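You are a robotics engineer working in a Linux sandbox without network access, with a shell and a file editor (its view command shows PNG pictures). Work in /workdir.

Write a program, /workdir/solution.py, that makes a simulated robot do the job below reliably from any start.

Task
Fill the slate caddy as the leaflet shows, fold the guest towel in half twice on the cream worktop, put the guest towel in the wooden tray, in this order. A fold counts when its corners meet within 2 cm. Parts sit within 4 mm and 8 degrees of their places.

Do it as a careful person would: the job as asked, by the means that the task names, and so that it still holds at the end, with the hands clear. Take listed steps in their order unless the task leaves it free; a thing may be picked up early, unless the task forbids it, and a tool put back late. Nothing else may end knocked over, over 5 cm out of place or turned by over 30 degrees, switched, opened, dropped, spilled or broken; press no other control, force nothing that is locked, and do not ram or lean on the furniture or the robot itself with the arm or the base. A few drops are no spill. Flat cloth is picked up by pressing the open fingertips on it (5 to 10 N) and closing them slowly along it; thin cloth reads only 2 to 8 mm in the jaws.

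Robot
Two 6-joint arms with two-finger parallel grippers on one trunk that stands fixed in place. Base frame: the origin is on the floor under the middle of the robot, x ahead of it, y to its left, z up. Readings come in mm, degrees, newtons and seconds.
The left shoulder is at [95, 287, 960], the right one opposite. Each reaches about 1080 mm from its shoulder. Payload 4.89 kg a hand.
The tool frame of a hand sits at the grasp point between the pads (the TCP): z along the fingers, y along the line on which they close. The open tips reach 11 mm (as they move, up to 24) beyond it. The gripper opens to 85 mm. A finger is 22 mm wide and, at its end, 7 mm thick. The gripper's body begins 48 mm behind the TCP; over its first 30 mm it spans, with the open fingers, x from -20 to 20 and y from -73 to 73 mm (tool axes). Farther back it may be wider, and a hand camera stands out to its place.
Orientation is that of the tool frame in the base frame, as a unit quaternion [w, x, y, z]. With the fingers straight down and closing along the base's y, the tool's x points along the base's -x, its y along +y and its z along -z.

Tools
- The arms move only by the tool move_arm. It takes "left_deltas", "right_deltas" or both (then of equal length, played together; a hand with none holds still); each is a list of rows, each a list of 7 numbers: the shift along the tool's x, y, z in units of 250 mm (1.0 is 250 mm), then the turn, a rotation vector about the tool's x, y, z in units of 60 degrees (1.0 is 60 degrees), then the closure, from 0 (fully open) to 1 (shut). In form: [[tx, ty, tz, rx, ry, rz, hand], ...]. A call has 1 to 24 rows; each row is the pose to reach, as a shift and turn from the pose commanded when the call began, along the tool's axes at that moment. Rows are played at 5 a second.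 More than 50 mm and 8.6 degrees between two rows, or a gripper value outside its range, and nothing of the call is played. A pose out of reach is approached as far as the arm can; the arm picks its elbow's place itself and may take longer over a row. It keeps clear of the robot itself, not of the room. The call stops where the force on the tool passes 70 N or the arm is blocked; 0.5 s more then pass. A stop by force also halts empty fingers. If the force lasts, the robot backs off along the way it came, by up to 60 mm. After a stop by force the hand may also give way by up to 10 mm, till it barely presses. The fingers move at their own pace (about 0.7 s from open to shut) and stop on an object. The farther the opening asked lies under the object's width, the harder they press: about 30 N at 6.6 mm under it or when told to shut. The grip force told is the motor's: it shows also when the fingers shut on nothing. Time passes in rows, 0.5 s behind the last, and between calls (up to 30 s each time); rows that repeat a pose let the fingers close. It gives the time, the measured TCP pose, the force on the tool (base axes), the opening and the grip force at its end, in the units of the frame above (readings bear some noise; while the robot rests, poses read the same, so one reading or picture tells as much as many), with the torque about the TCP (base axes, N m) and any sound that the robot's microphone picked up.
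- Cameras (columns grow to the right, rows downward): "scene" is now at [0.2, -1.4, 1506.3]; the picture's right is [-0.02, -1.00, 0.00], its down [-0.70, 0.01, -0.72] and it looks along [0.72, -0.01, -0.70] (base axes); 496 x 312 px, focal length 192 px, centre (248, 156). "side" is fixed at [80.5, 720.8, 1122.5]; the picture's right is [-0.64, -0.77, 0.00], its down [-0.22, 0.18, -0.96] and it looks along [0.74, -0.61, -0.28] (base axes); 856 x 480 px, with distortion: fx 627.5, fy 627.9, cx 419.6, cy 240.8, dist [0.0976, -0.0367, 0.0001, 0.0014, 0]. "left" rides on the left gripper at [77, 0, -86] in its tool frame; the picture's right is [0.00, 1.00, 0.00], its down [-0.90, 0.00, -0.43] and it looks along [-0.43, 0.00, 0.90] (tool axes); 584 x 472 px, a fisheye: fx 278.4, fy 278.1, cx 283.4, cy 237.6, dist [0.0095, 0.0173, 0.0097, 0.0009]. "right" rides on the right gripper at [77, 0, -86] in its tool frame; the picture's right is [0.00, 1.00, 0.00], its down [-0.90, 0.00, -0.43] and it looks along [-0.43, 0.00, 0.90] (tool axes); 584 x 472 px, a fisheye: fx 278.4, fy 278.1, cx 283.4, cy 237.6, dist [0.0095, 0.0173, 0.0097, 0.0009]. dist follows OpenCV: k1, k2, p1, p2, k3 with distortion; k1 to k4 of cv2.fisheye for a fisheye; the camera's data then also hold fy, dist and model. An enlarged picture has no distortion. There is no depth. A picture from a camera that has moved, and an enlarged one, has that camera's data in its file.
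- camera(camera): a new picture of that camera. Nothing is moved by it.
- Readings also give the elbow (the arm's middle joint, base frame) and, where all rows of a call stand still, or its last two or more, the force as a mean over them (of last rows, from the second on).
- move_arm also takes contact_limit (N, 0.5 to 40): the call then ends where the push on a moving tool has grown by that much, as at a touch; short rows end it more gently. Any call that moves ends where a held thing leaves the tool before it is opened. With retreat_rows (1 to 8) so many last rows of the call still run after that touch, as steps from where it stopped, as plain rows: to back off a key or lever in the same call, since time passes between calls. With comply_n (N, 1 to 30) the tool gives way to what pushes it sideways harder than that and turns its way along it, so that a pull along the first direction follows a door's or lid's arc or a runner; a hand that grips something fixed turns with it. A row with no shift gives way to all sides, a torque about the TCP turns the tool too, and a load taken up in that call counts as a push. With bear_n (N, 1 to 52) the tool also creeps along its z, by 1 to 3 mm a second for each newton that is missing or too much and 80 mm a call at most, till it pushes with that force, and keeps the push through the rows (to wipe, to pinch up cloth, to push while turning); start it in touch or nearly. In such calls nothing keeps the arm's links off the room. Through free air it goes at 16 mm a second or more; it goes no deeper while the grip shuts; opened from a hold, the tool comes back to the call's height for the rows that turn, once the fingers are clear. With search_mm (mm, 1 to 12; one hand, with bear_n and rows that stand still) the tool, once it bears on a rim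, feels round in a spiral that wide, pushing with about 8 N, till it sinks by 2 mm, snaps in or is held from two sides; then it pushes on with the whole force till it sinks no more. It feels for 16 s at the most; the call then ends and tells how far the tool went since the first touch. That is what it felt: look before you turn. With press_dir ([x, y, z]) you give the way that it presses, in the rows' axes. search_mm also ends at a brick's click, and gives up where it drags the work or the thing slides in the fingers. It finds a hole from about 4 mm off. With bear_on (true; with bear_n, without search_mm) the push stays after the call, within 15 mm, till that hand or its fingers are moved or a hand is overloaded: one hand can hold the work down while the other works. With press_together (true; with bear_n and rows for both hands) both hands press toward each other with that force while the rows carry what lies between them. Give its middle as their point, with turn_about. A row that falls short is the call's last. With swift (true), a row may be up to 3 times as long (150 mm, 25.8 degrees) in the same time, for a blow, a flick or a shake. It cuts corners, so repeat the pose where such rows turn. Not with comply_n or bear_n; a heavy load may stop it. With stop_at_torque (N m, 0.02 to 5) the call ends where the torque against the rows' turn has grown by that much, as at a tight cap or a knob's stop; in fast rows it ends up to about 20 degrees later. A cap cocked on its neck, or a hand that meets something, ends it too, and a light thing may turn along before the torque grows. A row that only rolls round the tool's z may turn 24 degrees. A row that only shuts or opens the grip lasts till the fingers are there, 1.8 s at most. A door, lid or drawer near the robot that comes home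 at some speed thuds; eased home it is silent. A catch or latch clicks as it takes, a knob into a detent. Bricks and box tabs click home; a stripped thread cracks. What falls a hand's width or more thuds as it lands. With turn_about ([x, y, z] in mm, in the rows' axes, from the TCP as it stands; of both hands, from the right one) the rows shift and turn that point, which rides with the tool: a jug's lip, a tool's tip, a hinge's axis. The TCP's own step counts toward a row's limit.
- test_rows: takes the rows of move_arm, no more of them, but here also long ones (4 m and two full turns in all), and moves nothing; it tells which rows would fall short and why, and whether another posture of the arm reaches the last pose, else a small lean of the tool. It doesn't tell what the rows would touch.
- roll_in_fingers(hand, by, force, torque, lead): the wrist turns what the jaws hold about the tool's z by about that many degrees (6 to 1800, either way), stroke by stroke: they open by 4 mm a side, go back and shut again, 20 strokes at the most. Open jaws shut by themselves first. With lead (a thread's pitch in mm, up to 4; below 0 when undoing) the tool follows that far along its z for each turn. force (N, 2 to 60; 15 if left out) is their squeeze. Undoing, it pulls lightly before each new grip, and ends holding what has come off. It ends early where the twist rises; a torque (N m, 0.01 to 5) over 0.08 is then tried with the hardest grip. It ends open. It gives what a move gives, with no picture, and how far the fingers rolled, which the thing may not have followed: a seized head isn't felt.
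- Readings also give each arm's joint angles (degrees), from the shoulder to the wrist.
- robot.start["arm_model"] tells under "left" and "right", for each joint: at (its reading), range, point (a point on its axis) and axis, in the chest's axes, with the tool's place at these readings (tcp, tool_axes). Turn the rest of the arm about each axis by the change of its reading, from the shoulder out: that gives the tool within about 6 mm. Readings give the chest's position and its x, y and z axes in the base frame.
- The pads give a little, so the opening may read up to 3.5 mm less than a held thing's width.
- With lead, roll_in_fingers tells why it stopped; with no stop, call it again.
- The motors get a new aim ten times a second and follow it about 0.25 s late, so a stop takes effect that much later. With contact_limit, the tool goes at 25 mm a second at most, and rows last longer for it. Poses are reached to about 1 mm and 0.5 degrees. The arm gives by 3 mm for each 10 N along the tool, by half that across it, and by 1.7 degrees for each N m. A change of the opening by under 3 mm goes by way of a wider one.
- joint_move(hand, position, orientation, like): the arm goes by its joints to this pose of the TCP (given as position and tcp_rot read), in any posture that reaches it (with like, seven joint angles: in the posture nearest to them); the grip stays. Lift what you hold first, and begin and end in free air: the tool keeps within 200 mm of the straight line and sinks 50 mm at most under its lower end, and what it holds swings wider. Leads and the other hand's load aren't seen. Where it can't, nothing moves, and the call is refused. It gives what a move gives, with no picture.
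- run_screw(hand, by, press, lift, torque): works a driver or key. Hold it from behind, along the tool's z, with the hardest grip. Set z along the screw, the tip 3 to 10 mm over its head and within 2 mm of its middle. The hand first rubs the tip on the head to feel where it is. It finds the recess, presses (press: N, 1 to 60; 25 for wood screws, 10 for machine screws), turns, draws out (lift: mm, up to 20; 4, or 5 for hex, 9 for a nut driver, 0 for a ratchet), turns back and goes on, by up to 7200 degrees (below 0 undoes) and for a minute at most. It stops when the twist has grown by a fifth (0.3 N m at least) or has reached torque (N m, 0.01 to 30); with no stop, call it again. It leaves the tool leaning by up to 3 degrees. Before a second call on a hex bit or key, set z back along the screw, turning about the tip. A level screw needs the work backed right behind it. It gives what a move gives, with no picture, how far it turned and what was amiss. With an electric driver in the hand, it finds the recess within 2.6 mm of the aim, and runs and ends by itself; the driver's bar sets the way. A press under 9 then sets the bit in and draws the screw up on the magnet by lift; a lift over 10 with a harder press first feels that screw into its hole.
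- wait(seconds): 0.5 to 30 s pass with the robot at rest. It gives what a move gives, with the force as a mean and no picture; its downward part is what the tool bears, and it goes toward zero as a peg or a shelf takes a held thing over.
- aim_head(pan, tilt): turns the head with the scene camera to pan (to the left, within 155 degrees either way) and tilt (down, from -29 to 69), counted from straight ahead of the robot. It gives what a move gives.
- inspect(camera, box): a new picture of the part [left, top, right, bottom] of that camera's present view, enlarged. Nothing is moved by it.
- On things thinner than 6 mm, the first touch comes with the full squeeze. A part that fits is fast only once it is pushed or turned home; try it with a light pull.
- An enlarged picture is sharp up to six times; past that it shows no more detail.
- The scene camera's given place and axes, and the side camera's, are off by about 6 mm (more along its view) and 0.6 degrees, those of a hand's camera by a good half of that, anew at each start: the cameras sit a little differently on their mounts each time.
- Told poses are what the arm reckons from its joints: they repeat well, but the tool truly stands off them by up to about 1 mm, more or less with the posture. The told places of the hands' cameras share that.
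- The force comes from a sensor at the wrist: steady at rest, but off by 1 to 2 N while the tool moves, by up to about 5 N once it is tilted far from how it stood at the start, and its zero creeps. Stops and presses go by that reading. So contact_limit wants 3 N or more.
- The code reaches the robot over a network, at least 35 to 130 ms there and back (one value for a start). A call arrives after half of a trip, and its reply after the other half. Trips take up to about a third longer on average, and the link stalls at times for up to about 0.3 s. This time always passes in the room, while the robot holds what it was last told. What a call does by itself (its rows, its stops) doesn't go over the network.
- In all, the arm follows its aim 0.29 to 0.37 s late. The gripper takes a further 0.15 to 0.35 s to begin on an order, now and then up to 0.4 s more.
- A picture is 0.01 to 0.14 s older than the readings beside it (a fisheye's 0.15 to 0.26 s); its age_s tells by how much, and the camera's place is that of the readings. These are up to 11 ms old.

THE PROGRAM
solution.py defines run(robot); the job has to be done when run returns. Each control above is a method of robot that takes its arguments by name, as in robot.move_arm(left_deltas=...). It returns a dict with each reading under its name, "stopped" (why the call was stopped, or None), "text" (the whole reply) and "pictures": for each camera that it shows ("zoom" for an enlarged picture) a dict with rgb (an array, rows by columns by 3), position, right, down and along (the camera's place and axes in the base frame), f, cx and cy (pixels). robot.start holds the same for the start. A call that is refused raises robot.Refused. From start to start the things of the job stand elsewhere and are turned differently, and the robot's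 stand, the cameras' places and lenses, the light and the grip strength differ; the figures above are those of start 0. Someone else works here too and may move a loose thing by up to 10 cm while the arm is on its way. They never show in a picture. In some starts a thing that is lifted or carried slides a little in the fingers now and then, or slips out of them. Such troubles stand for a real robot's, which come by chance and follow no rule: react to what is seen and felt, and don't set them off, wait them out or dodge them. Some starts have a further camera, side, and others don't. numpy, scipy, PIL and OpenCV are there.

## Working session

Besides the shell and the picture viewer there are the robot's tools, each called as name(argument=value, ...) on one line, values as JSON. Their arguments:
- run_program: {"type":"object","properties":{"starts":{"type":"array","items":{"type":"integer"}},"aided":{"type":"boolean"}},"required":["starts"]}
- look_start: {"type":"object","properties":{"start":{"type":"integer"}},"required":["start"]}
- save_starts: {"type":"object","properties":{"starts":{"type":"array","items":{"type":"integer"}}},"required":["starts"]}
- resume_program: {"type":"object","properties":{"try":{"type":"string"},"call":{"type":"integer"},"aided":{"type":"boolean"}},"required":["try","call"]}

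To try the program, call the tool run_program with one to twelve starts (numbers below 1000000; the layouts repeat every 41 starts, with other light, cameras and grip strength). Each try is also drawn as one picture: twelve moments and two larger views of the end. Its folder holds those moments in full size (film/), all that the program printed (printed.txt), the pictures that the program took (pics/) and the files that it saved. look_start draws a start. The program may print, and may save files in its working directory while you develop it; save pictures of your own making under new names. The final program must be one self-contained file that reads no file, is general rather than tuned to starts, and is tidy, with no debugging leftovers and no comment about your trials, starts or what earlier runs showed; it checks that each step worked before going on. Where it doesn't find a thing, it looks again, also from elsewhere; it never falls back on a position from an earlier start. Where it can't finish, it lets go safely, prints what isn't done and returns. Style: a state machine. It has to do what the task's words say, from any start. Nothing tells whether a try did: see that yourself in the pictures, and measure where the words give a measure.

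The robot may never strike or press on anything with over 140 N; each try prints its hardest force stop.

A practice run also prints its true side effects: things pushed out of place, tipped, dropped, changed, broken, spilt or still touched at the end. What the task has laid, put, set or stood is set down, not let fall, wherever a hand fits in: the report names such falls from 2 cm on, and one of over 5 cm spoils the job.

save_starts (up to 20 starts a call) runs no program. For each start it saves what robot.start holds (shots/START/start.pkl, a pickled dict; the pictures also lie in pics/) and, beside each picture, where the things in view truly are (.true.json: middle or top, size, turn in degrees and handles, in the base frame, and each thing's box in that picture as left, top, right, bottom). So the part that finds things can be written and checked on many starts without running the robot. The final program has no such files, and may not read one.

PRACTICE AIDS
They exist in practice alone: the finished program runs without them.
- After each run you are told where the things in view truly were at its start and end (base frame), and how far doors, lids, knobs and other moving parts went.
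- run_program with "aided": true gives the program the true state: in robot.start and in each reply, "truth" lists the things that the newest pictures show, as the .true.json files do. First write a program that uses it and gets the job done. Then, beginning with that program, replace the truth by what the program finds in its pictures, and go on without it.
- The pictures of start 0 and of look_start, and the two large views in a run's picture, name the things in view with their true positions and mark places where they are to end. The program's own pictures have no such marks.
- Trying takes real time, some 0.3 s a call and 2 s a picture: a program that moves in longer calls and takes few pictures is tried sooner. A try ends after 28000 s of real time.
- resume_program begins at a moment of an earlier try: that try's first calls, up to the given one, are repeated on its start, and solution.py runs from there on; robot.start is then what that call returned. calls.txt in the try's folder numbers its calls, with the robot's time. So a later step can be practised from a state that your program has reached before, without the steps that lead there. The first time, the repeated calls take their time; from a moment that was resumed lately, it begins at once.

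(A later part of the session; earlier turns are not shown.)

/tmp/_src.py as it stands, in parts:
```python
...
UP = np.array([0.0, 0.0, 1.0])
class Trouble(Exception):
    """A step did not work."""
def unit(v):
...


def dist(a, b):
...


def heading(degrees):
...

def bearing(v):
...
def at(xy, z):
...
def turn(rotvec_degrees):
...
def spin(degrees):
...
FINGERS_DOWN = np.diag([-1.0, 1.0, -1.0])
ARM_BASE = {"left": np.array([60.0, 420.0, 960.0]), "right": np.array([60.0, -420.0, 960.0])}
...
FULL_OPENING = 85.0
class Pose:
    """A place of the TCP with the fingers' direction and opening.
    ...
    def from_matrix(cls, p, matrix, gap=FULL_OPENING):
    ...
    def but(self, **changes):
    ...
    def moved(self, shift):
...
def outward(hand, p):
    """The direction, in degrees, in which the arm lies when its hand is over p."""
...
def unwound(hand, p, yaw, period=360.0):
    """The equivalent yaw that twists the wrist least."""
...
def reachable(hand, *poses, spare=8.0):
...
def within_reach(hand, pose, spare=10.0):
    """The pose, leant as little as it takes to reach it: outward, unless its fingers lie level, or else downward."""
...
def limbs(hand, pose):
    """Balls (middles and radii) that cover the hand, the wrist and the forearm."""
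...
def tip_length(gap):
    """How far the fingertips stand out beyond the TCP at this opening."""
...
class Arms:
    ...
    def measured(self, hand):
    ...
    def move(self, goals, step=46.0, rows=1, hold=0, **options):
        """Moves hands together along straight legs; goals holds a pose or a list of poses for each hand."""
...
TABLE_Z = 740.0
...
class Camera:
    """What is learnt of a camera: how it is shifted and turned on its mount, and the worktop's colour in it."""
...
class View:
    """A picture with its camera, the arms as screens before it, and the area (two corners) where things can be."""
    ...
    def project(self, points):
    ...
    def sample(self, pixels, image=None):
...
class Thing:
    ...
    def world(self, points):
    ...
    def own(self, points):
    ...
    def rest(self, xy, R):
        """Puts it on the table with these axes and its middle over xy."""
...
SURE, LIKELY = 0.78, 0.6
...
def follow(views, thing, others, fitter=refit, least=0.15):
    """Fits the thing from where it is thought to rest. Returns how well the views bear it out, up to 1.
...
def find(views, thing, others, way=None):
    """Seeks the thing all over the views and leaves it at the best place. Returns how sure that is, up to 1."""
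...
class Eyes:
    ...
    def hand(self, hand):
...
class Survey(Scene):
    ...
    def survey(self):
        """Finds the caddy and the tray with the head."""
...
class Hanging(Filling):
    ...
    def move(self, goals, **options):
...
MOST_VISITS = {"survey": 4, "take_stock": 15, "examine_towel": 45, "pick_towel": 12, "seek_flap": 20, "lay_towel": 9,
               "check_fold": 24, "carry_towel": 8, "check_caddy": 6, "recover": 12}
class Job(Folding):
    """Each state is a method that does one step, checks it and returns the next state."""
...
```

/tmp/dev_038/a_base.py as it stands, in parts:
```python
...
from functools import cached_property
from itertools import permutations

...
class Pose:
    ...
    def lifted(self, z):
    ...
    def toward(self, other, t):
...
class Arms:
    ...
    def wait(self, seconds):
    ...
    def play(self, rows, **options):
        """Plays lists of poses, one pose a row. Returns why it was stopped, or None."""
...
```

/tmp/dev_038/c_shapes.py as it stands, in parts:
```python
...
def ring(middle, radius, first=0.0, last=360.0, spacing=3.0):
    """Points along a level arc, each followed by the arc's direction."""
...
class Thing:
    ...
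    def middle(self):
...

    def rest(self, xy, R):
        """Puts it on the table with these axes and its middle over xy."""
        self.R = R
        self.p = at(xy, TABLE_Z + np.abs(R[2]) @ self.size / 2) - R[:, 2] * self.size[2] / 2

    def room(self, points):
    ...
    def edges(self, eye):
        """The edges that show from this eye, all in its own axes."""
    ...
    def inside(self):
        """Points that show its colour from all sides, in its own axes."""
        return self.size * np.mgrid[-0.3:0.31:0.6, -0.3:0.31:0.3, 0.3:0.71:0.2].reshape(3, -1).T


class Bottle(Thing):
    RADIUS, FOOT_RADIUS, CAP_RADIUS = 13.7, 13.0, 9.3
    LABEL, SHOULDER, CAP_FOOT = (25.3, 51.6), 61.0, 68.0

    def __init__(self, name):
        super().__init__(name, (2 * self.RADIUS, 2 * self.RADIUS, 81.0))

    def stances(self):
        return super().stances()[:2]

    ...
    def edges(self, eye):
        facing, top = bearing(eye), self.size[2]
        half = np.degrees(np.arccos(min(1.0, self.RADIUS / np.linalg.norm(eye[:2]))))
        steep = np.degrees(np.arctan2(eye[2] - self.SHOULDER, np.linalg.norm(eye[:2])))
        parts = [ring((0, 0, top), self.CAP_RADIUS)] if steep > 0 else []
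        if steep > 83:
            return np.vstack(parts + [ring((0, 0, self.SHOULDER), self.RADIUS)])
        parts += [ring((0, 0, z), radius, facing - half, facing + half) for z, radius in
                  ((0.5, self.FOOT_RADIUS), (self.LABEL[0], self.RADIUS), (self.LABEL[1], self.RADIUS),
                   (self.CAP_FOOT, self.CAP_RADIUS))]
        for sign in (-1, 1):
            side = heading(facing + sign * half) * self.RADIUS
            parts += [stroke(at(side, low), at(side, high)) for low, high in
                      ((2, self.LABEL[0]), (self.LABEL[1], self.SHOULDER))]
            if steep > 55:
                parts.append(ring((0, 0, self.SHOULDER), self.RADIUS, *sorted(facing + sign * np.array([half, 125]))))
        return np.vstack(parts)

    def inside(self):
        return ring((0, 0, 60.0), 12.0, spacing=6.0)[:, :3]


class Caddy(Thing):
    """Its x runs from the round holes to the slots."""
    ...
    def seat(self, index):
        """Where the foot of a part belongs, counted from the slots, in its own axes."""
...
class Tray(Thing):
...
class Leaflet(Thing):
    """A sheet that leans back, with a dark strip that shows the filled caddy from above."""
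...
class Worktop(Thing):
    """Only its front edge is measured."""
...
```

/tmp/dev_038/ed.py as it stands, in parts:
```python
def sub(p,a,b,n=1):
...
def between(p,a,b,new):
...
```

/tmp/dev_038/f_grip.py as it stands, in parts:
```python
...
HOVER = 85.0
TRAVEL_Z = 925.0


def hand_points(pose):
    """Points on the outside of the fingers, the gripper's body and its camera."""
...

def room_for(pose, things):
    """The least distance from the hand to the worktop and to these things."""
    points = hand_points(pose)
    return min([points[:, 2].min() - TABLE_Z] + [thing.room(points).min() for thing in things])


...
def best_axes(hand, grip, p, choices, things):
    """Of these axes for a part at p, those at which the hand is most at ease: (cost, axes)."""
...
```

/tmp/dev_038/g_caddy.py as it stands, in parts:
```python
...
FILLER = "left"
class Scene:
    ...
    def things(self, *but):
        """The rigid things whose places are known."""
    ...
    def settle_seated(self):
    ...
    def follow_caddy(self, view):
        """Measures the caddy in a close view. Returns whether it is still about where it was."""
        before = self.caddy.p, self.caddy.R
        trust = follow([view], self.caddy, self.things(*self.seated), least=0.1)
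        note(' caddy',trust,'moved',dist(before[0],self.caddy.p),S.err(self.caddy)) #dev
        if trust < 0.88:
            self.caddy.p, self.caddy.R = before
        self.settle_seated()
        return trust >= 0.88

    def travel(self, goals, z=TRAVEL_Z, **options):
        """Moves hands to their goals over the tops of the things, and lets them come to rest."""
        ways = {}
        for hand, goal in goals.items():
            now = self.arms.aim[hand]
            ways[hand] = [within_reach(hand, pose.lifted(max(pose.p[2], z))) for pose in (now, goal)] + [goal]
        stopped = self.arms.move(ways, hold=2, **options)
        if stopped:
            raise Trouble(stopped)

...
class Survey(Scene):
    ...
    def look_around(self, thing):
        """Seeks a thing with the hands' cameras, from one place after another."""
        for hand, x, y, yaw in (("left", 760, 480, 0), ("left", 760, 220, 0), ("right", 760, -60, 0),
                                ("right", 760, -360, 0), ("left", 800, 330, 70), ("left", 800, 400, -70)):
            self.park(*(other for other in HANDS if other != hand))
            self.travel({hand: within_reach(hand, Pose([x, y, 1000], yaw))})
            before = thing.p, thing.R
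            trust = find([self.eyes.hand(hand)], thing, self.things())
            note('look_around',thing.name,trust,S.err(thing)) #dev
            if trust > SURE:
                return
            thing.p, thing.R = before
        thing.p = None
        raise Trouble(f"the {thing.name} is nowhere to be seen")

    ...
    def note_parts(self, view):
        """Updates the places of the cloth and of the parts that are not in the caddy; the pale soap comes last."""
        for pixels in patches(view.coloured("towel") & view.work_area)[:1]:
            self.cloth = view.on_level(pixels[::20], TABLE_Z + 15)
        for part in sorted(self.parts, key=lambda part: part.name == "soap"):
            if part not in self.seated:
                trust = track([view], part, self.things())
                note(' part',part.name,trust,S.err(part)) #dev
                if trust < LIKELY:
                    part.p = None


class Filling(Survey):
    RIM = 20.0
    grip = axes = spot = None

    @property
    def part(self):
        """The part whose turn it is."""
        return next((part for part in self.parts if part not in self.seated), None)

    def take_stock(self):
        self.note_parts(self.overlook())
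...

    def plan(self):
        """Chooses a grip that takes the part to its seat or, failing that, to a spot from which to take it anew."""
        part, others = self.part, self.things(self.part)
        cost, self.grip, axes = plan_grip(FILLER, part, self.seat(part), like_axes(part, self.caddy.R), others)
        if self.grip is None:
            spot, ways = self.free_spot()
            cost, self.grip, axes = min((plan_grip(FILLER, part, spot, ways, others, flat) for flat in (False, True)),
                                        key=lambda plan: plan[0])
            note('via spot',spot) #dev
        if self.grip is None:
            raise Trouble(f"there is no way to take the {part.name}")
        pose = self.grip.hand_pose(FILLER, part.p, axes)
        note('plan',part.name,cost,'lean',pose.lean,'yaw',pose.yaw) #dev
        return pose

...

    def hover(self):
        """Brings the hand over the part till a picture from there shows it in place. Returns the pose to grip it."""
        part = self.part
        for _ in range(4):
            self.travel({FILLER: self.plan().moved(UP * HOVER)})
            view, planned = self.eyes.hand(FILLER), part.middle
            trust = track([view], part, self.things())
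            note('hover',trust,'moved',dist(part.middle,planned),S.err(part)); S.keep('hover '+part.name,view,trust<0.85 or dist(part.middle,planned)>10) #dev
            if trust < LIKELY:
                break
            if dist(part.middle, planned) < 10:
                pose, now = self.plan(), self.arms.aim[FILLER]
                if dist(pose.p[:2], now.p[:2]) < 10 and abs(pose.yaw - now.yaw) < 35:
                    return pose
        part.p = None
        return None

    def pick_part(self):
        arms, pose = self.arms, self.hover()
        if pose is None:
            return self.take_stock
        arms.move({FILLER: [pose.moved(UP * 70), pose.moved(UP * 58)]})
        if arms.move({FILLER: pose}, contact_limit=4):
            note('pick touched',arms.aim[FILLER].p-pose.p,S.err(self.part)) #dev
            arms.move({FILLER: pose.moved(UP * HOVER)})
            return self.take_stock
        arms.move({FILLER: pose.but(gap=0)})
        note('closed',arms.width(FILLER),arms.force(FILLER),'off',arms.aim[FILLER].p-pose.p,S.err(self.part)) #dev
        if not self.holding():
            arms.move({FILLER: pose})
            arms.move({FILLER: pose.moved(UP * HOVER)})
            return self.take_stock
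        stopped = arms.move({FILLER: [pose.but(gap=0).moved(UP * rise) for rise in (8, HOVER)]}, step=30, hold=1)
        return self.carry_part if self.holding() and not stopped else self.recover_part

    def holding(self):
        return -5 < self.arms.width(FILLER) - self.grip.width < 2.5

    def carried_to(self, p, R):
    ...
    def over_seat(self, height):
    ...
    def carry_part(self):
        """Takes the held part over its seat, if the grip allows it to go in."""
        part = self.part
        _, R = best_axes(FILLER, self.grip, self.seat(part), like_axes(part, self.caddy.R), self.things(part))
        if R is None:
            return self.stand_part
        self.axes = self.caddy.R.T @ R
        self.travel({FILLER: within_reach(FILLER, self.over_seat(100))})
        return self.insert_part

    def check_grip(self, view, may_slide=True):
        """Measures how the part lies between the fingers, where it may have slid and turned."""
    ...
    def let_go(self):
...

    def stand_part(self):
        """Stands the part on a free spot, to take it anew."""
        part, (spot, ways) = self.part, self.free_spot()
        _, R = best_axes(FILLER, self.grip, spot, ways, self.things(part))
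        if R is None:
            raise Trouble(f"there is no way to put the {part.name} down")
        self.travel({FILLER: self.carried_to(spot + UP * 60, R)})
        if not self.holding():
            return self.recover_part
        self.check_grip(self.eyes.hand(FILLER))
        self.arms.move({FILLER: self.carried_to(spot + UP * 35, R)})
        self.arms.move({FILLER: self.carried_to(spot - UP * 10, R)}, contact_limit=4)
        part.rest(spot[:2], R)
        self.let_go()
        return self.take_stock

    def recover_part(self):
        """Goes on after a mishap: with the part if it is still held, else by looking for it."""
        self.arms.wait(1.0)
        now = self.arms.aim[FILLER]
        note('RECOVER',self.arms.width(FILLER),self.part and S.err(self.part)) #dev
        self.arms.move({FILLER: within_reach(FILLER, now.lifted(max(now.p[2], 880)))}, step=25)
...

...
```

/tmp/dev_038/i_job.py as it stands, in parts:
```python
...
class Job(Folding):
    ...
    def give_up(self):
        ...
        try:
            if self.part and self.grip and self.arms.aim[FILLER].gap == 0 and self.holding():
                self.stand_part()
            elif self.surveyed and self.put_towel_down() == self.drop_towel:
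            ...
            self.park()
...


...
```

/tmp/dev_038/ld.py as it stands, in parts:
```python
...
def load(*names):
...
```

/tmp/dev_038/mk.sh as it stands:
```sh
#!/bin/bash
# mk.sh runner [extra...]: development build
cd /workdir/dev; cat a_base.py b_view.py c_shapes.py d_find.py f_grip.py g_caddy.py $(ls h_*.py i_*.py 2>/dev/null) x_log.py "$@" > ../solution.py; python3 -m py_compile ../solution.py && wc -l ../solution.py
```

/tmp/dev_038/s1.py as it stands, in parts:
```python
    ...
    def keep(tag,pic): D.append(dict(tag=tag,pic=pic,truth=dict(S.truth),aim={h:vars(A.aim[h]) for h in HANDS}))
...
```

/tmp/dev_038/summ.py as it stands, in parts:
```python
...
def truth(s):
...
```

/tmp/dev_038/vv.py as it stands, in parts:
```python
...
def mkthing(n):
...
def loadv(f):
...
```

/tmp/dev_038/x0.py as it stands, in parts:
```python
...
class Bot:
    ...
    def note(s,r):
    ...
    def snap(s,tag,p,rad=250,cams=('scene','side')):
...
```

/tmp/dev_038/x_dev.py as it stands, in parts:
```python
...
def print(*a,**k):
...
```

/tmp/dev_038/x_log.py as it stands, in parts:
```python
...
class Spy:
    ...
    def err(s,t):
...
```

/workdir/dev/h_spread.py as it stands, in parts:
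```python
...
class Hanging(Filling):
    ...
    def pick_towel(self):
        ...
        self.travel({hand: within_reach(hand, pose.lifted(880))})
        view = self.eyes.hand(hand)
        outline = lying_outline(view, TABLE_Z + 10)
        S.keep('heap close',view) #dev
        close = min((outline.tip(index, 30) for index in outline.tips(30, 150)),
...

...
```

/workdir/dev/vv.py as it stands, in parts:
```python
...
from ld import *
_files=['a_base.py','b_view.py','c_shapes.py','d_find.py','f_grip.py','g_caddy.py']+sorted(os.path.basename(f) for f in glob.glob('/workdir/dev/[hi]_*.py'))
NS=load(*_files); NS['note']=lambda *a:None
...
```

View /workdir/out/m.png

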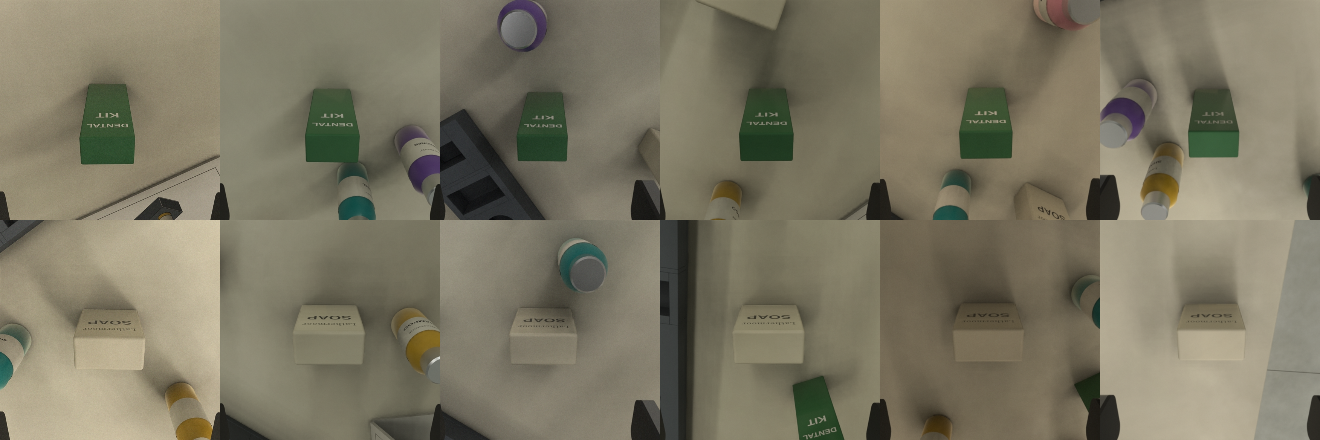

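```bash
cd /workdir; cat > /tmp/bx.py <<'E'
from vv import *
ims={'dental kit':[],'soap':[]}
for s in (0,1,5,8,11,17,22,25,31,33):
    L=pickle.load(open(f'/workdir/runs/023_start{s}/survey.pkl','rb'))
    for n,tn in (('dental kit','dental kit'),('soap','guest soap')):
        x=[x for x in L if x['tag']==tn][0]
        c=Camera(); v=View(c,x['pic'])
        t=mkthing(n); T=[q for q in x['truth'] if q['name']==tn][0] if isinstance(x['truth'],list) else x['truth'][tn]
        t.rest(np.array(T['centre'][:2]),spin(T['yaw']-90)); tr=follow([v],t,[])
        side=np.sign(t.own(v.origin)[0])
        zz,yy=np.mgrid[t.size[2]:0:-0.25,t.size[1]/2:-t.size[1]/2:-0.25]
        P=t.world(np.dstack([0*zz+side*t.size[0]/2,-side*yy,zz]))
        ims[n].append(np.clip(v.sample(v.project(P))*1.3,0,255).astype(np.uint8))
a=np.hstack(ims['dental kit']); b=np.hstack(ims['soap'][:6]); W=max(a.shape[1],b.shape[1])
cv2.imwrite('/workdir/out/m.png',np.vstack([np.pad(x,((0,4),(0,W-x.shape[1]),(0,0))) for x in (a,b)])[...,::-1])
E
dev/py /tmp/bx.py
```

```text
(no output)
```

View /workdir/out/m.png

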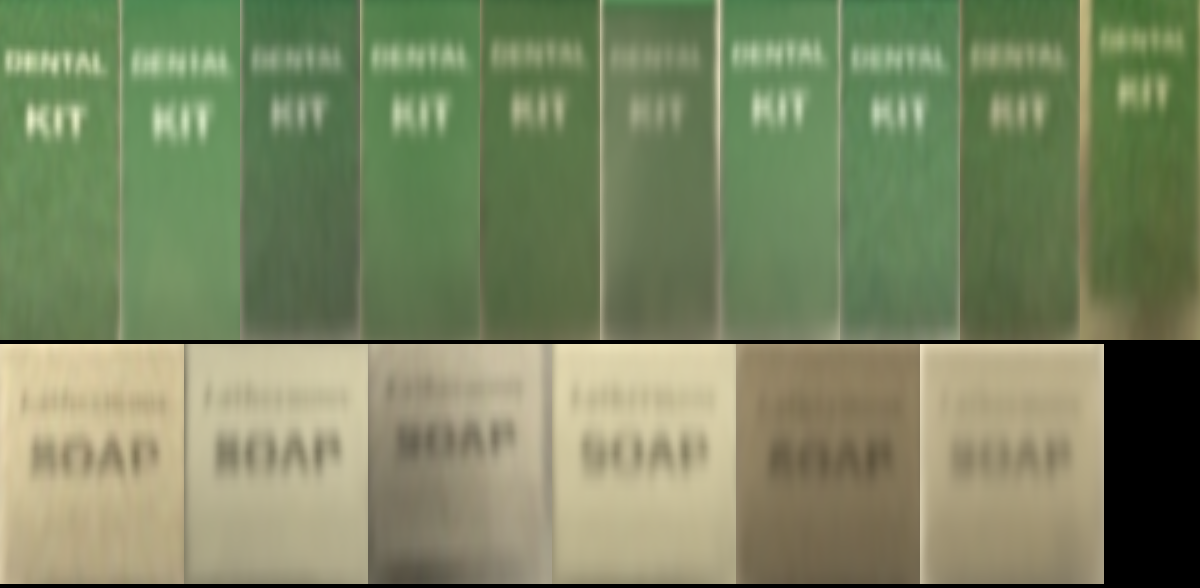

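```bash
cd /workdir/dev; rm -rf /tmp/dev_040; cp -r . /tmp/dev_040; cat ed.py; python3 - <<'E'
from ed import *
s=open('f_grip.py').read()
s=s[:s.index('def room_for')]+'''def room_for(hand, pose, things):
    """The least distance from the hand and the wrist to the worktop and to these things."""
    points, (middles, radii) = hand_points(pose), limbs(hand, pose)
    points, radii = np.vstack([points, middles[-30:]]), np.r_[np.zeros(len(points)), radii[-30:] + 12]
    return min([(points[:, 2] - radii).min() - TABLE_Z] + [(thing.room(points) - radii).min() for thing in things])


class Grip:
    """How a part lies in the hand: its foot p and its axes R in the tool's frame.

    The TCP is so high up the part and so far aside of its axis; flat means that the pads lie on its wide faces.
    """

    def __init__(self, part, height, aside, pitch, flat):
        self.R = (spin(90 * flat) @ turn([0, pitch, 0]) @ FINGERS_DOWN).T
        self.p = -self.R @ spin(90 * flat) @ (np.sign(pitch) * aside, 0, height)
        self.width, self.centred = part.size[0 if flat else 1], part.standing and not flat

    def hand_pose(self, hand, p, R):
        """The pose at which the hand holds the part with its foot at p and with the axes R."""
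        tool = R @ self.R.T
        pose = Pose.from_matrix(p - tool @ self.p, tool, min(self.width + 17, FULL_OPENING))
        return pose.but(yaw=unwound(hand, pose.p, pose.yaw))

    def carry(self, part, pose):
        part.p, part.R = pose.p + pose.R @ self.p, pose.R @ self.R


def like_places(part, p, R):
    """The places (foot and axes) at which the part looks as it does at this one."""
    if not isinstance(part, Bottle):
        return [(p, R), (p, R @ spin(180))]
    twists = range(0, 360, 15) if R[2, 2] > 0.99 else bearing(R[2]) + np.array([0, 180])
    return [(p, R @ spin(twist)) for twist in twists]


def best_place(hand, grip, places, things):
    """Of these places for the part, the one at which the hand is most at ease: (cost, place)."""
    best = (np.inf, None)
    for place in places:
        pose = grip.hand_pose(hand, *place)
        cost = pose.slant / 8 + (abs(pose.yaw - outward(hand, pose.p)) / 100) ** 2
        way = [pose.moved(UP * rise) for rise in (0, 20, 40, HOVER)]
        if cost < best[0] and abs(pose.R[2, 1]) < 0.05 and pose.slant < 66 and reachable(hand, *way):
            room = min(room_for(hand, step, things) for step in way[:3])
            cost += max(0.0, 9 - room) ** 2 / 8
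            if room > 2.5 and cost < best[0]:
                best = (cost, place)
    return best


def grips(part):
    """The grips to try, each after the least that it costs."""
    sides = (False,) if isinstance(part, Bottle) else (False, True)
    if part.standing:
        heights = {min(part.size[2] - 8, 56.0): 0.0, min(part.size[2] - 16, 48.0): 0.5}
        return [(abs(pitch) / 8, extra, Grip(part, height, 0.0, pitch, flat))
                for pitch in sorted(range(-65, 66, 5), key=abs) for height, extra in heights.items() for flat in sides]
    aside = max(0.0, TABLE_Z + 30.5 - part.middle[2])
    return [(0.0, abs(off) / 12, Grip(part, part.size[2] / 2 + 9 * heading(pitch)[0] + off, aside, pitch, flat))
            for pitch in range(-145, 146, 10) for off in (0, 9, -9) for flat in sides if abs(pitch) > 20]


def plan_grip(hand, part, goals, things, centred):
    """The best grip that takes the part to one of the goals, with the hand's pose to take it; or None."""
    best, lowest = None, np.inf
    for least, extra, grip in grips(part):
        if least + extra < lowest and (grip.centred or not centred):
            here, place = best_place(hand, grip, like_places(part, part.p, part.R), things)
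            there = best_place(hand, grip, goals, things)[0] if here + extra < lowest else np.inf
            if here + there + extra < lowest:
                best, lowest = (grip, grip.hand_pose(hand, *place)), here + there + extra
    return best


def plan_drag(hand, part, things, room_at):
    """The hand's pose on top of a part that cannot be gripped, and the shift that draws the part into the open."""
    hull = part.world(np.mgrid[-0.5:0.51:1, -0.5:0.51:1, 0:1.1:0.25].reshape(3, -1).T * part.size)
    ways = sorted((at(heading(angle), 0) for angle in range(0, 360, 15)),
                  key=lambda way: -sum(room_at(hull + step * way).min() for step in (8, 24, 48)))
    spot = part.world(UP * min(part.size[2] / 2, 33.0))
    top = spot + UP * (np.abs(part.R[2, :2]) @ part.size[:2] / 2 + tip_length(20))
    for way in ways[:6]:
        for off in (0, 180, 25, -25, 155, -155, 50, -50, 130, -130):
            yaw = unwound(hand, top, bearing(part.R[:, 2]) + 90 + off)
            pose = within_reach(hand, Pose(top - 7 * way, yaw, gap=20))
            steps = [pose, pose.moved(DRAG * way), pose.moved(UP * HOVER)]
            if reachable(hand, *steps, spare=0.0) and min(room_for(hand, step, things) for step in steps) > 2:
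                return pose, DRAG * way
    raise Trouble(f"there is no way to take the {part.name}")
'''
s=s.replace("TRAVEL_Z = 925.0\n","TRAVEL_Z = 925.0\nDRAG = 30.0\n")
open('f_grip.py','w').write(s)

between('g_caddy.py','    def plan(self):','    def hover(self):','''    def room_at(self, points):
        """How far these points are from the other things, the cloth and the worktop's edges."""
        (front, _), (_, left) = self.eyes.area
        return np.min([thing.room(points) - 0.3 * min(thing.size[2], 85) for thing in self.things(self.part)]
                      + [cdist(points, self.cloth).min(axis=1) - 20, points[:, 0] - front, left - points[:, 1]], axis=0)

    def free_spots(self):
        """A few spots on the bare worktop, in easy reach and far from the things."""
        spots = np.mgrid[self.eyes.area[0, 0]:860:15, 0:self.eyes.area[1, 1]:15, TABLE_Z:TABLE_Z + 1].reshape(3, -1).T
        room, chosen = self.room_at(spots), []
        for k in np.argsort(0.05 * np.abs(spots[:, 0] - 740) - np.minimum(room, 85)):
            if len(chosen) < 3 and room[k] > 30 and all(dist(spots[k], spot) > 90 for spot in chosen):
                chosen.append(spots[k])
        return chosen

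    def seat_places(self):
        return like_places(self.part, self.seat(self.part), self.caddy.R)

    def spare_places(self):
        """Yields the places where the part can stand till it is taken anew, then those where it can lie."""
        part, spots = self.part, self.free_spots()
        for stances, yaws in ((part.stances()[:1], range(0, 180, 30)), (part.stances()[1:], (130, 160, 200, 230))):
            turns = [(spot, spin(outward(FILLER, spot) + yaw) @ stance @ spin(twist))
                     for spot in spots for yaw in yaws for stance in stances for twist in (0, 180)]
            yield [(part.foot_at_rest(spot, R), R) for spot, R in turns]

    def plan(self):
        """Chooses a grip that takes the part to its seat or to a spare place, else a drag. Returns the hand's pose."""
        part, others = self.part, self.things(self.part)
        plan = plan_grip(FILLER, part, self.seat_places(), others, centred=True)
        for goals in () if plan else self.spare_places():
            plan = plan or plan_grip(FILLER, part, goals, others, centred=False)
            note('via spot',bool(plan)) #dev
        self.grip, pose = plan or (None, None)
        if self.grip is None:
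            pose, self.drag = plan_drag(FILLER, part, others, self.room_at)
        note('plan',part.name,'grip' if self.grip else 'drag','lean',pose.lean,'yaw',pose.yaw) #dev
        return pose

''')
sub('g_caddy.py',"    grip = axes = spot = None","    grip = axes = drag = None")
sub('g_caddy.py',"""            return self.take_stock
        arms.move({FILLER: [pose.moved(UP * 70), pose.moved(UP * 58)]})
""","""            return self.take_stock
        if self.grip is None:
            return self.drag_part(pose)
        arms.move({FILLER: [pose.moved(UP * 70), pose.moved(UP * (58 if self.part.standing else 40))]})
""")
sub('g_caddy.py',"    def holding(self):",'''    def drag_part(self, pose):
        """Presses the fingertips on the part and draws it a little way; a bottle rolls half as far."""
        arms, part = self.arms, self.part
        arms.move({FILLER: [pose.moved(UP * 70), pose.moved(UP * 25)]})
        if arms.move({FILLER: pose.moved(UP * -8)}, contact_limit=3):
            now = arms.aim[FILLER]
            arms.move({FILLER: now.moved(self.drag)}, rows=5, hold=2, bear_n=4, press_dir=(now.R.T @ -UP).tolist())
            part.p = part.p + self.drag * (0.5 if isinstance(part, Bottle) else 1.0)
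        S.snap(); note('dragged',self.drag,S.err(part)) #dev
        arms.move({FILLER: [arms.aim[FILLER].moved(UP * rise) for rise in (10, 60)]}, step=20)
        return self.pick_part

    def holding(self):''')
between('g_caddy.py',"        part = self.part\n        _, R = best_axes(FILLER, self.grip, self.seat(part)","        self.travel({FILLER: within_reach(FILLER, self.over_seat(100))})",'''        _, place = best_place(FILLER, self.grip, self.seat_places(), self.things(self.part))
        if place is None or not self.grip.centred:
            return self.set_part_down
        self.axes = self.caddy.R.T @ place[1]
''')
between('g_caddy.py',"    def stand_part(self):","    def recover_part(self):",'''    def set_part_down(self):
        """Stands the part on a free spot or, failing that, lays it there, to take it anew."""
        part = self.part
        choices = (best_place(FILLER, self.grip, places, self.things(part))[1] for places in self.spare_places())
        p, R = next((place for place in choices if place), (None, None))
        if p is None:
            raise Trouble(f"there is no way to put the {part.name} down")
        self.travel({FILLER: self.carried_to(p + UP * 60, R)})
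        if not self.holding():
            return self.recover_part
        view = self.eyes.hand(FILLER)
        S.keep('set down',view) #dev
        self.check_grip(view)
        self.arms.move({FILLER: self.carried_to(p + UP * 35, R)})
        self.arms.move({FILLER: self.carried_to(p - UP * 10, R)}, contact_limit=4)
        self.grip.carry(part, self.arms.measured(FILLER)); S.snap(); note('set down',part.p-p,S.err(part)) #dev
        part.p, part.R = p, R
        self.let_go()
        return self.take_stock

''')
s=open('g_caddy.py').read().replace('self.stand_part','self.set_part_down').replace('trust < 0.88','trust < 0.8').replace('trust >= 0.88','trust >= 0.8'); open('g_caddy.py','w').write(s)
sub('i_job.py','self.stand_part()','self.set_part_down()')
sub('c_shapes.py','''        self.R = R
        self.p = at(xy, TABLE_Z + np.abs(R[2]) @ self.size / 2) - R[:, 2] * self.size[2] / 2
''','''        self.p, self.R = self.foot_at_rest(xy, R), R
''')
sub('c_shapes.py','''    def rest(self, xy, R):
''','''    def foot_at_rest(self, xy, R):
        return at(xy, TABLE_Z + np.abs(R[2]) @ self.size / 2) - R[:, 2] * self.size[2] / 2

    def rest(self, xy, R):
''')
E
grep -h ' caddy 0\.' ../runs/0[2-4]*/log.txt | grep -v 'track\|coarse\|look' | awk '$4<0.93' | sort -k4 -n | head -20
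```

```text
def sub(p,a,b,n=1):
    p='/workdir/dev/'+p; s=open(p).read(); assert s.count(a)>=1,(p,a[:60]); open(p,'w').write(s.replace(a,b) if n==0 else s.replace(a,b,n))
def between(p,a,b,new):
    p='/workdir/dev/'+p; s=open(p).read(); i=s.index(a); j=s.index(b,i) if b else len(s); open(p,'w').write(s[:i]+new+s[j:])
[112 198s] caddy 0.28 moved 0.00 e[0.16 -0.10 0.00] y-0.1
[159 219s]  caddy 0.36 moved 0.57 e[-0.64 -0.18 0.00] y-0.2
[97 173s] caddy 0.36 moved 0.00 e[0.16 -0.10 0.00] y-0.1
[184 256s]  caddy 0.39 moved 0.20 e[-0.45 -0.47 0.00] y-0.1
[109 186s] caddy 0.46 moved 0.00 e[0.14 -0.32 0.00] y-0.0
[109 184s] caddy 0.53 moved 0.00 e[-0.07 -0.01 0.00] y0.0
[110 195s] caddy 0.54 moved 0.00 e[0.16 -0.10 0.00] y-0.1
[33 50s] caddy 0.58 moved 0.00 e[-0.62 -0.49 0.00] y0.1
[95 170s] caddy 0.58 moved 0.00 e[0.16 -0.10 0.00] y-0.1
[48 78s] caddy 0.59 moved 0.00 e[2.08 3.17 0.00] y-3.4
[107 183s] caddy 0.61 moved 0.25 e[0.14 -0.32 0.00] y-0.0
[31 47s] caddy 0.65 moved 0.32 e[-0.62 -0.49 0.00] y0.1
[107 181s] caddy 0.67 moved 0.31 e[-0.07 -0.01 0.00] y0.0
[94 159s] caddy 0.74 moved 0.09 e[-0.16 0.14 0.00] y-0.1
[94 161s] caddy 0.76 moved 0.24 e[-0.11 -0.19 0.00] y0.1
[48 74s] caddy 0.78 moved 129.9 e[-0.80 -0.38 0.00] y0.1
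[46 75s] caddy 0.80 moved 0.60 e[2.08 3.17 0.00] y-3.4
[113 174s]  caddy 0.85 moved 0.41 e[-0.41 1.26 0.00] y0.3
[92 157s] caddy 0.86 moved 0.43 e[-0.08 0.15 0.00] y-0.1
[92 159s] caddy 0.86 moved 2.36 e[0.13 -0.25 0.00] y-0.0
```

```bash
cd /workdir/dev; python3 - <<'E'
from ed import *
between('g_caddy.py',"        if trust < 0.8:","    def travel(",'''        there = trust > (0.65 if dist(before[0], self.caddy.p) < 1.5 else 0.88)
        if not there:
            self.caddy.p, self.caddy.R = before
        self.settle_seated()
        return there

''')
sub('c_shapes.py','''        return self.size * np.mgrid[-0.3:0.31:0.6, -0.3:0.31:0.3, 0.3:0.71:0.2].reshape(3, -1).T
''','''        return self.size * np.mgrid[-0.3:0.31:0.6, -0.3:0.31:0.3, 0.3:0.71:0.2].reshape(3, -1).T

    def find_top(self, view):
        """Of a box that has fallen over, takes the end with the print on it as the top."""
        eye = self.own(view.origin) - UP * self.size[2] / 2
        face = self.size * np.mgrid[1:2, -0.38:0.39:0.02, 0.14:0.87:0.01][:, 0].T * (np.sign(eye[0]) / 2, 1, 1)
        light = np.log(view.sample(view.project(self.world(face))).sum(axis=2) + 12)
        ink = np.abs(light - cv2.GaussianBlur(light, (0, 0), 4)).mean(axis=1)
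        note('   ink',ink[:26].mean()*100,ink[-26:].mean()*100,unit(eye)[0]) #dev
        if abs(unit(eye)[0]) > 0.3 and ink[:26].mean() > 1.3 * ink[-26:].mean():
            self.p, self.R = self.world(UP * self.size[2]), self.R @ turn([180, 0, 0])
''')
sub('c_shapes.py','''        parts = [ring((0, 0, top), self.CAP_RADIUS)] if steep > 0 else []
''','''        parts = [ring((0, 0, top), self.CAP_RADIUS)] if steep > 0 else []
        if eye[2] < 0:
            parts.append(ring((0, 0, 0.5), self.FOOT_RADIUS, facing + half, facing + 360 - half))
''')
sub('c_shapes.py','''        return ring((0, 0, 60.0), 12.0, spacing=6.0)[:, :3]
''','''        if self.standing:
            return ring((0, 0, 60.0), 12.0, spacing=6.0)[:, :3]
        return np.array([at(11.0 * unit(self.R[2, :2]), z) for z in range(2, 12)])
''')
sub('g_caddy.py','''            if trust < LIKELY:
                break
''','''            if trust < LIKELY:
                break
            if not part.standing and not isinstance(part, Bottle):
                part.find_top(view)
''')
sub('g_caddy.py',"trust<0.85 or dist(part.middle,planned)>10)","trust<0.85 or dist(part.middle,planned)>10 or not part.standing)")
sub('g_caddy.py','''            trust = find([self.eyes.hand(hand)], thing, self.things())
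            note('look_around',thing.name,trust,S.err(thing)) #dev''','''            view = self.eyes.hand(hand)
            trust = find([view], thing, self.things())
            note('look_around',thing.name,trust,S.err(thing)); S.keep('around '+thing.name,view) #dev''')
E
cat > /tmp/ly.py <<'E'
from vv import *
for s in (15,35,36):
    fs=sorted(glob.glob(f'/workdir/runs/040_start{s}/v*.pkl'))
    f=[f for f in fs if pickle.load(open(f,'rb'))['tag']=='stock'][-1]
    v,T,d=loadv(f)
    t=[t for t in T.values() if not t.standing][0]; t.p=None
    t0=time.time(); tr=find([v],t,list(T.values())); print(s,tr,t.middle.round(),bearing(t.R[:,2]),d['truth']['mini '+t.name]['centre'],time.time()-t0)
E
./py /tmp/ly.py
cat > /tmp/tp.py <<'E'
# offline: plan for random lying parts
from vv import *
import json,multiprocessing as mp
TN={'caddy':'slate caddy','soap':'guest soap','dental kit':'dental kit'}
def scene(s):
    T={t['name']:t for t in json.load(open(f'/workdir/shots/{s}/pics/000_scene.true.json'))['things']}
    J=Filling.__new__(Filling); J.caddy,J.tray,J.leaflet,J.worktop=Caddy(),Tray(),Leaflet(),Worktop()
    J.parts=[mkthing(n) for n in ('dental kit','soap','shower gel','lotion','conditioner','shampoo')]; J.seated=[]
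    w=T['cream worktop']['top']; J.eyes=type('E',(),{})(); J.eyes.area=np.array([[w[0]-360,-640],[1250,min(820,w[1]+710)]])
    J.caddy.rest(T['slate caddy']['centre'][:2],spin(T['slate caddy']['yaw']+90)); J.tray.rest(T['towel tray']['top'][:2],np.eye(3))
    J.leaflet.rest((w[0]+200,w[1]+300),np.eye(3))
    for p in J.parts:
        t=T[TN.get(p.name,'mini '+p.name)]; p.rest(t['centre'][:2],spin(t['yaw']-90))
    c=np.array(T['guest towel']['corners'])[:,:2]; J.cloth=np.array([at(c[i]+(c[j]-c[i])*u,755) for i in range(4) for j in range(4) for u in (0,.25,.5)])
    return J
def one(k):
    rg=np.random.default_rng(k)
    try: J=scene(k%41)
    except KeyError: return None
    i=rg.integers(6); J.seated=J.parts[:i]; J.settle_seated(); p=J.part; a,b=p.p[:2],J.seat(p)[:2]
    for _ in range(200):
        st=p.stances()[1:]; p.rest(a+(b-a)*rg.uniform(0.2,1)+rg.normal(0,40,2),spin(rg.uniform(0,360))@st[rg.integers(len(st))])
        hull=p.world(np.mgrid[-0.5:0.51:.5,-0.5:0.51:.5,0:1.1:0.1].reshape(3,-1).T*p.size)
        if min(t.room(hull).min() for t in J.things(p))>0.5: break
    steps=[]; t0=time.time(); start=(p.name,p.middle[:2].round(),round(bearing(p.R[:,2])))
    for _ in range(9):
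        try: pose=J.plan()
        except Trouble as e: steps.append('FAIL'); break
        if J.grip is None: steps.append('drag'); p.p=p.p+J.drag*(0.5 if isinstance(p,Bottle) else 1); continue
        if J.grip.centred and best_place('left',J.grip,J.seat_places(),J.things(p))[1]: steps.append('seat'); break
        ch=(best_place('left',J.grip,pl,J.things(p))[1] for pl in J.spare_places()); p.p,p.R=next(x for x in ch if x)
        steps.append('stand' if p.standing else 'lay')
    return k,start,' '.join(steps),round(time.time()-t0,1)
if __name__=='__main__':
    R=[r for r in mp.Pool(8).map(one,range(int(sys.argv[1]))) if r]
    for k,n in Counter(r[2] for r in R).most_common(): print(n,k)
    print('time',np.percentile([r[3] for r in R],[50,90,100]))
    for r in [r for r in R if not r[2].endswith('seat')][:12]: print(r)
E
nproc; OMP_NUM_THREADS=1 ./py /tmp/tp.py 160
```

```text
15 0.9461362525330053 [753. 376. 754.] 15.20579674990196 [751.0, 377.0, 754.0] 0.6628313064575195
35 0.9472662243263323 [805. 341. 754.] 9.484889078295256 [803.0, 340.0, 754.0] 0.5903027057647705
36 0.9085948371258453 [781. 645. 754.] 75.98605671786149 [780.0, 644.0, 754.0] 0.5523464679718018
2
94 stand seat
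39 lay stand seat
7 drag lay stand seat
6 drag stand seat
4 FAIL
2 drag drag stand seat
1 drag drag drag lay stand seat
1 drag FAIL
1 drag drag drag drag FAIL
1 drag drag lay stand seat
time [ 4.5 10.4 14.3]
(34, ('dental kit', array([826., 494.]), 103), 'FAIL', 3.0)
(68, ('shower gel', array([714., 316.]), -52), 'FAIL', 2.9)
(74, ('soap', array([936., 313.]), -157), 'drag FAIL', 4.3)
(81, ('dental kit', array([678., 507.]), 160), 'FAIL', 3.4)
(108, ('dental kit', array([971., 112.]), 86), 'FAIL', 0.5)
(123, ('dental kit', array([977., 193.]), 63), 'drag drag drag drag FAIL', 2.1)
```

```bash
cd /workdir/dev; python3 - <<'E'
from ed import *
between('g_caddy.py','        """How far these points are from the other things','    def free_spots','''        """How far these points are from the other things, the cloth, the worktop's edges and the end of the reach."""
        (front, _), (_, left) = self.eyes.area
        return np.min([thing.room(points) - 0.3 * min(thing.size[2], 85) for thing in self.things(self.part)]
                      + [cdist(points, self.cloth).min(axis=1) - 20, points[:, 0] - front, left - points[:, 1],
                         900 - np.linalg.norm((points - ARM_BASE[FILLER])[:, :2], axis=1)], axis=0)

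''')
sub('f_grip.py',"            pose = within_reach(hand, Pose(top - 7 * way, yaw, gap=20))\n","            pose = within_reach(hand, Pose(top - 7 * way, yaw, gap=20), spare=20.0)\n")
E
sed -i 's/^    for r in \[r for.*/    for r in [r for r in R if not r[2].endswith("seat")][:12]: print(r)/; s/range(int(sys.argv\[1\]))/eval(sys.argv[1])/' /tmp/tp.py; OMP_NUM_THREADS=1 ./py /tmp/tp.py '[34,68,74,81,108,123]'; python3 - <<'E'
import pickle,cv2
L=pickle.load(open('/workdir/runs/023_start0/survey.pkl','rb'))
x=[x for x in L if x['tag']=='leaflet'][0]; im=x['pic']['rgb']; print(im.shape)
cv2.imwrite('/workdir/out/m.png',cv2.resize(im,None,fx=1.6,fy=1.6,interpolation=cv2.INTER_CUBIC)[...,::-1])
E
```

```text
4 FAIL
1 drag drag drag stand seat
1 drag lay stand seat
time [1.7 3.7 4. ]
(34, ('dental kit', array([826., 494.]), 103), 'FAIL', 1.6)
(68, ('shower gel', array([714., 316.]), -52), 'FAIL', 1.7)
(81, ('dental kit', array([678., 507.]), 160), 'FAIL', 1.7)
(108, ('dental kit', array([971., 112.]), 86), 'FAIL', 0.3)
(312, 496, 3)
```

View /workdir/out/m.png

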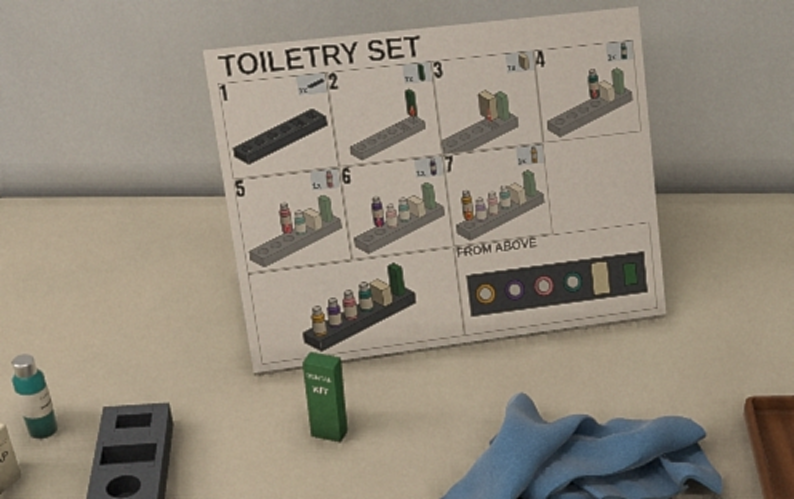

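```bash
cd /workdir/dev; cat > /tmp/d.py <<'E'
import sys; sys.path.insert(0,'/tmp'); sys.argv=['x']
from tp import *
import vv
k=108; rg=np.random.default_rng(k); J=scene(k%41); i=rg.integers(6); p=J.part
p.rest((971,112),spin(86)@p.stances()[2]); print(J.caddy.p,bearing(J.caddy.R[:,0]),J.leaflet.p,[(t.name,t.room(p.middle).round()) for t in J.things(p)])
for st in p.stances()[1:]:
    p.rest((971,112),spin(86)@st)
    try: print(vars(plan_drag('left',p,J.things(p),J.room_at)[0]))
    except Trouble as e: print(e)
E
./py /tmp/d.py
```

```text
[807.  91. 740.] 4.0 [1155.  200.  740.] [('caddy', np.float64(30.0)), ('tray', np.float64(457.0)), ('leaflet', np.float64(88.0)), ('soap', np.float64(280.0)), ('shower gel', np.float64(66.0)), ('lotion', np.float64(362.0)), ('conditioner', np.float64(341.0)), ('shampoo', np.float64(327.0))]
the left hand does not reach [977. 101. 782.]
the left hand does not reach [977. 101. 794.]
```

```bash
cd /workdir/dev; python3 - <<'E'
from ed import *
between('f_grip.py',"    for way in ways[:6]:",None,'''    yaws = [unwound(hand, top, bearing(part.R[:, 2]) + 90 + off + flip) for off in (0, 25, -25, 50, -50) for flip in (0, 180)]
    for way, yaw in product(ways[:6], [yaw for yaw in yaws if abs(yaw - outward(hand, top)) < 140]):
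        pose = within_reach(hand, Pose(top - 7 * way, yaw, gap=20), spare=20.0)
        steps = [pose, pose.moved(DRAG * way), pose.moved(UP * HOVER)]
        if reachable(hand, *steps, spare=0.0) and min(room_for(hand, step, things) for step in steps) > 2:
            return pose, DRAG * way
    return None, None
''')
sub('a_base.py','import permutations','import permutations, product')
sub('g_caddy.py','''    grip = axes = drag = None
''','''    grip = axes = drag = obstacle = None
''')
sub('g_caddy.py','''        """The part whose turn it is."""
        return next(''','''        """The part whose turn it is, unless another one has to be moved out of its way."""
        return self.obstacle or next(''')
sub('g_caddy.py','''    def seat_places(self):
        return like_places(self.part, self.seat(self.part), self.caddy.R)''','''    def seat_places(self):
        return [] if self.obstacle else like_places(self.part, self.seat(self.part), self.caddy.R)''')
sub('g_caddy.py','''        note('plan',part.name,''','''        if pose is None:
            loose = [other for other in others if other in self.parts and other not in self.seated]
            self.obstacle = None if self.obstacle else min(loose, key=lambda other: other.room(part.middle), default=None)
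            raise Trouble(f"there is no way to take the {part.name}")
        note('plan',part.name,''')
sub('g_caddy.py','''        part.p, part.R = p, R
        self.let_go()''','''        part.p, part.R, self.obstacle = p, R, None
        self.let_go()''')
E
python3 - <<'E'
s=open('/tmp/tp.py').read()
s=s.replace("        except Trouble as e: steps.append('FAIL'); break","        except Trouble as e:\n            steps.append('FAIL')\n            if J.obstacle: continue\n            break\n        p=J.part").replace("steps.append('stand' if p.standing else 'lay')","steps.append('stand' if p.standing else 'lay'); J.obstacle=None").replace("and best_place('left',J.grip,J.seat_places(),J.things(p))[1]","and best_place('left',J.grip,J.seat_places(),J.things(p))[1]")
open('/tmp/tp.py','w').write(s)
E
OMP_NUM_THREADS=1 ./py /tmp/tp.py '[34,68,74,81,108,123]'
cat > r_drop.py <<'E'

STOP=('examine_towel',); T_MAX=900
MOST_VISITS.update(take_stock=40)
def run(robot):
    global S
    S=Spy(robot); J=Job(S); S.job=J
    rg=np.random.default_rng(int(abs(robot.start['left_position'][0])*10)); done=set(); carry=J.carry_part
    def carry_part():
        part=J.part
        if part.name not in done and J.grip.centred and not J.obstacle:
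            done.add(part.name)
            _,place=best_place(FILLER,J.grip,J.seat_places(),J.things(part))
            if place and rg.uniform()<0.6:
                J.axes=J.caddy.R.T@place[1]; goal=within_reach(FILLER,J.over_seat(100)); now=J.arms.aim[FILLER]
                a,b=[within_reach(FILLER,p.lifted(TRAVEL_Z)) for p in (now,goal)]
                J.arms.move({FILLER:a}); n=max(2,int(dist(a.p,b.p)/46)+1,int(np.hypot(a.yaw-b.yaw,dist(a.lean,b.lean))/7.5)+1); k=rg.integers(1,n+1)
                J.arms.play({FILLER:[a.toward(b,j/n).but(gap=0 if j<k else 70) for j in range(1,n+1)]}); J.arms.wait(1.5); S.snap()
                T=S.truth.get(TN.get(part.name,part.name)) or S.truth.get('mini '+part.name)
                note('DROPPED',part.name,k,n,T['centre'],'tilt',T['tilt'],'in caddy',J.caddy.own(T['centre']))
                return J.recover_part
        return carry()
    J.carry_part=carry_part
    J.run(); note('end',time.time()-S.t0)
E
./mk.sh r_drop.py; cd ..; python3 -c "import solution"
```

```text
2 drag stand seat
2 drag lay stand seat
1 drag drag drag stand seat
1 drag drag drag lay stand seat
time [6.75 7.3  7.4 ]
2610 ../solution.py
```

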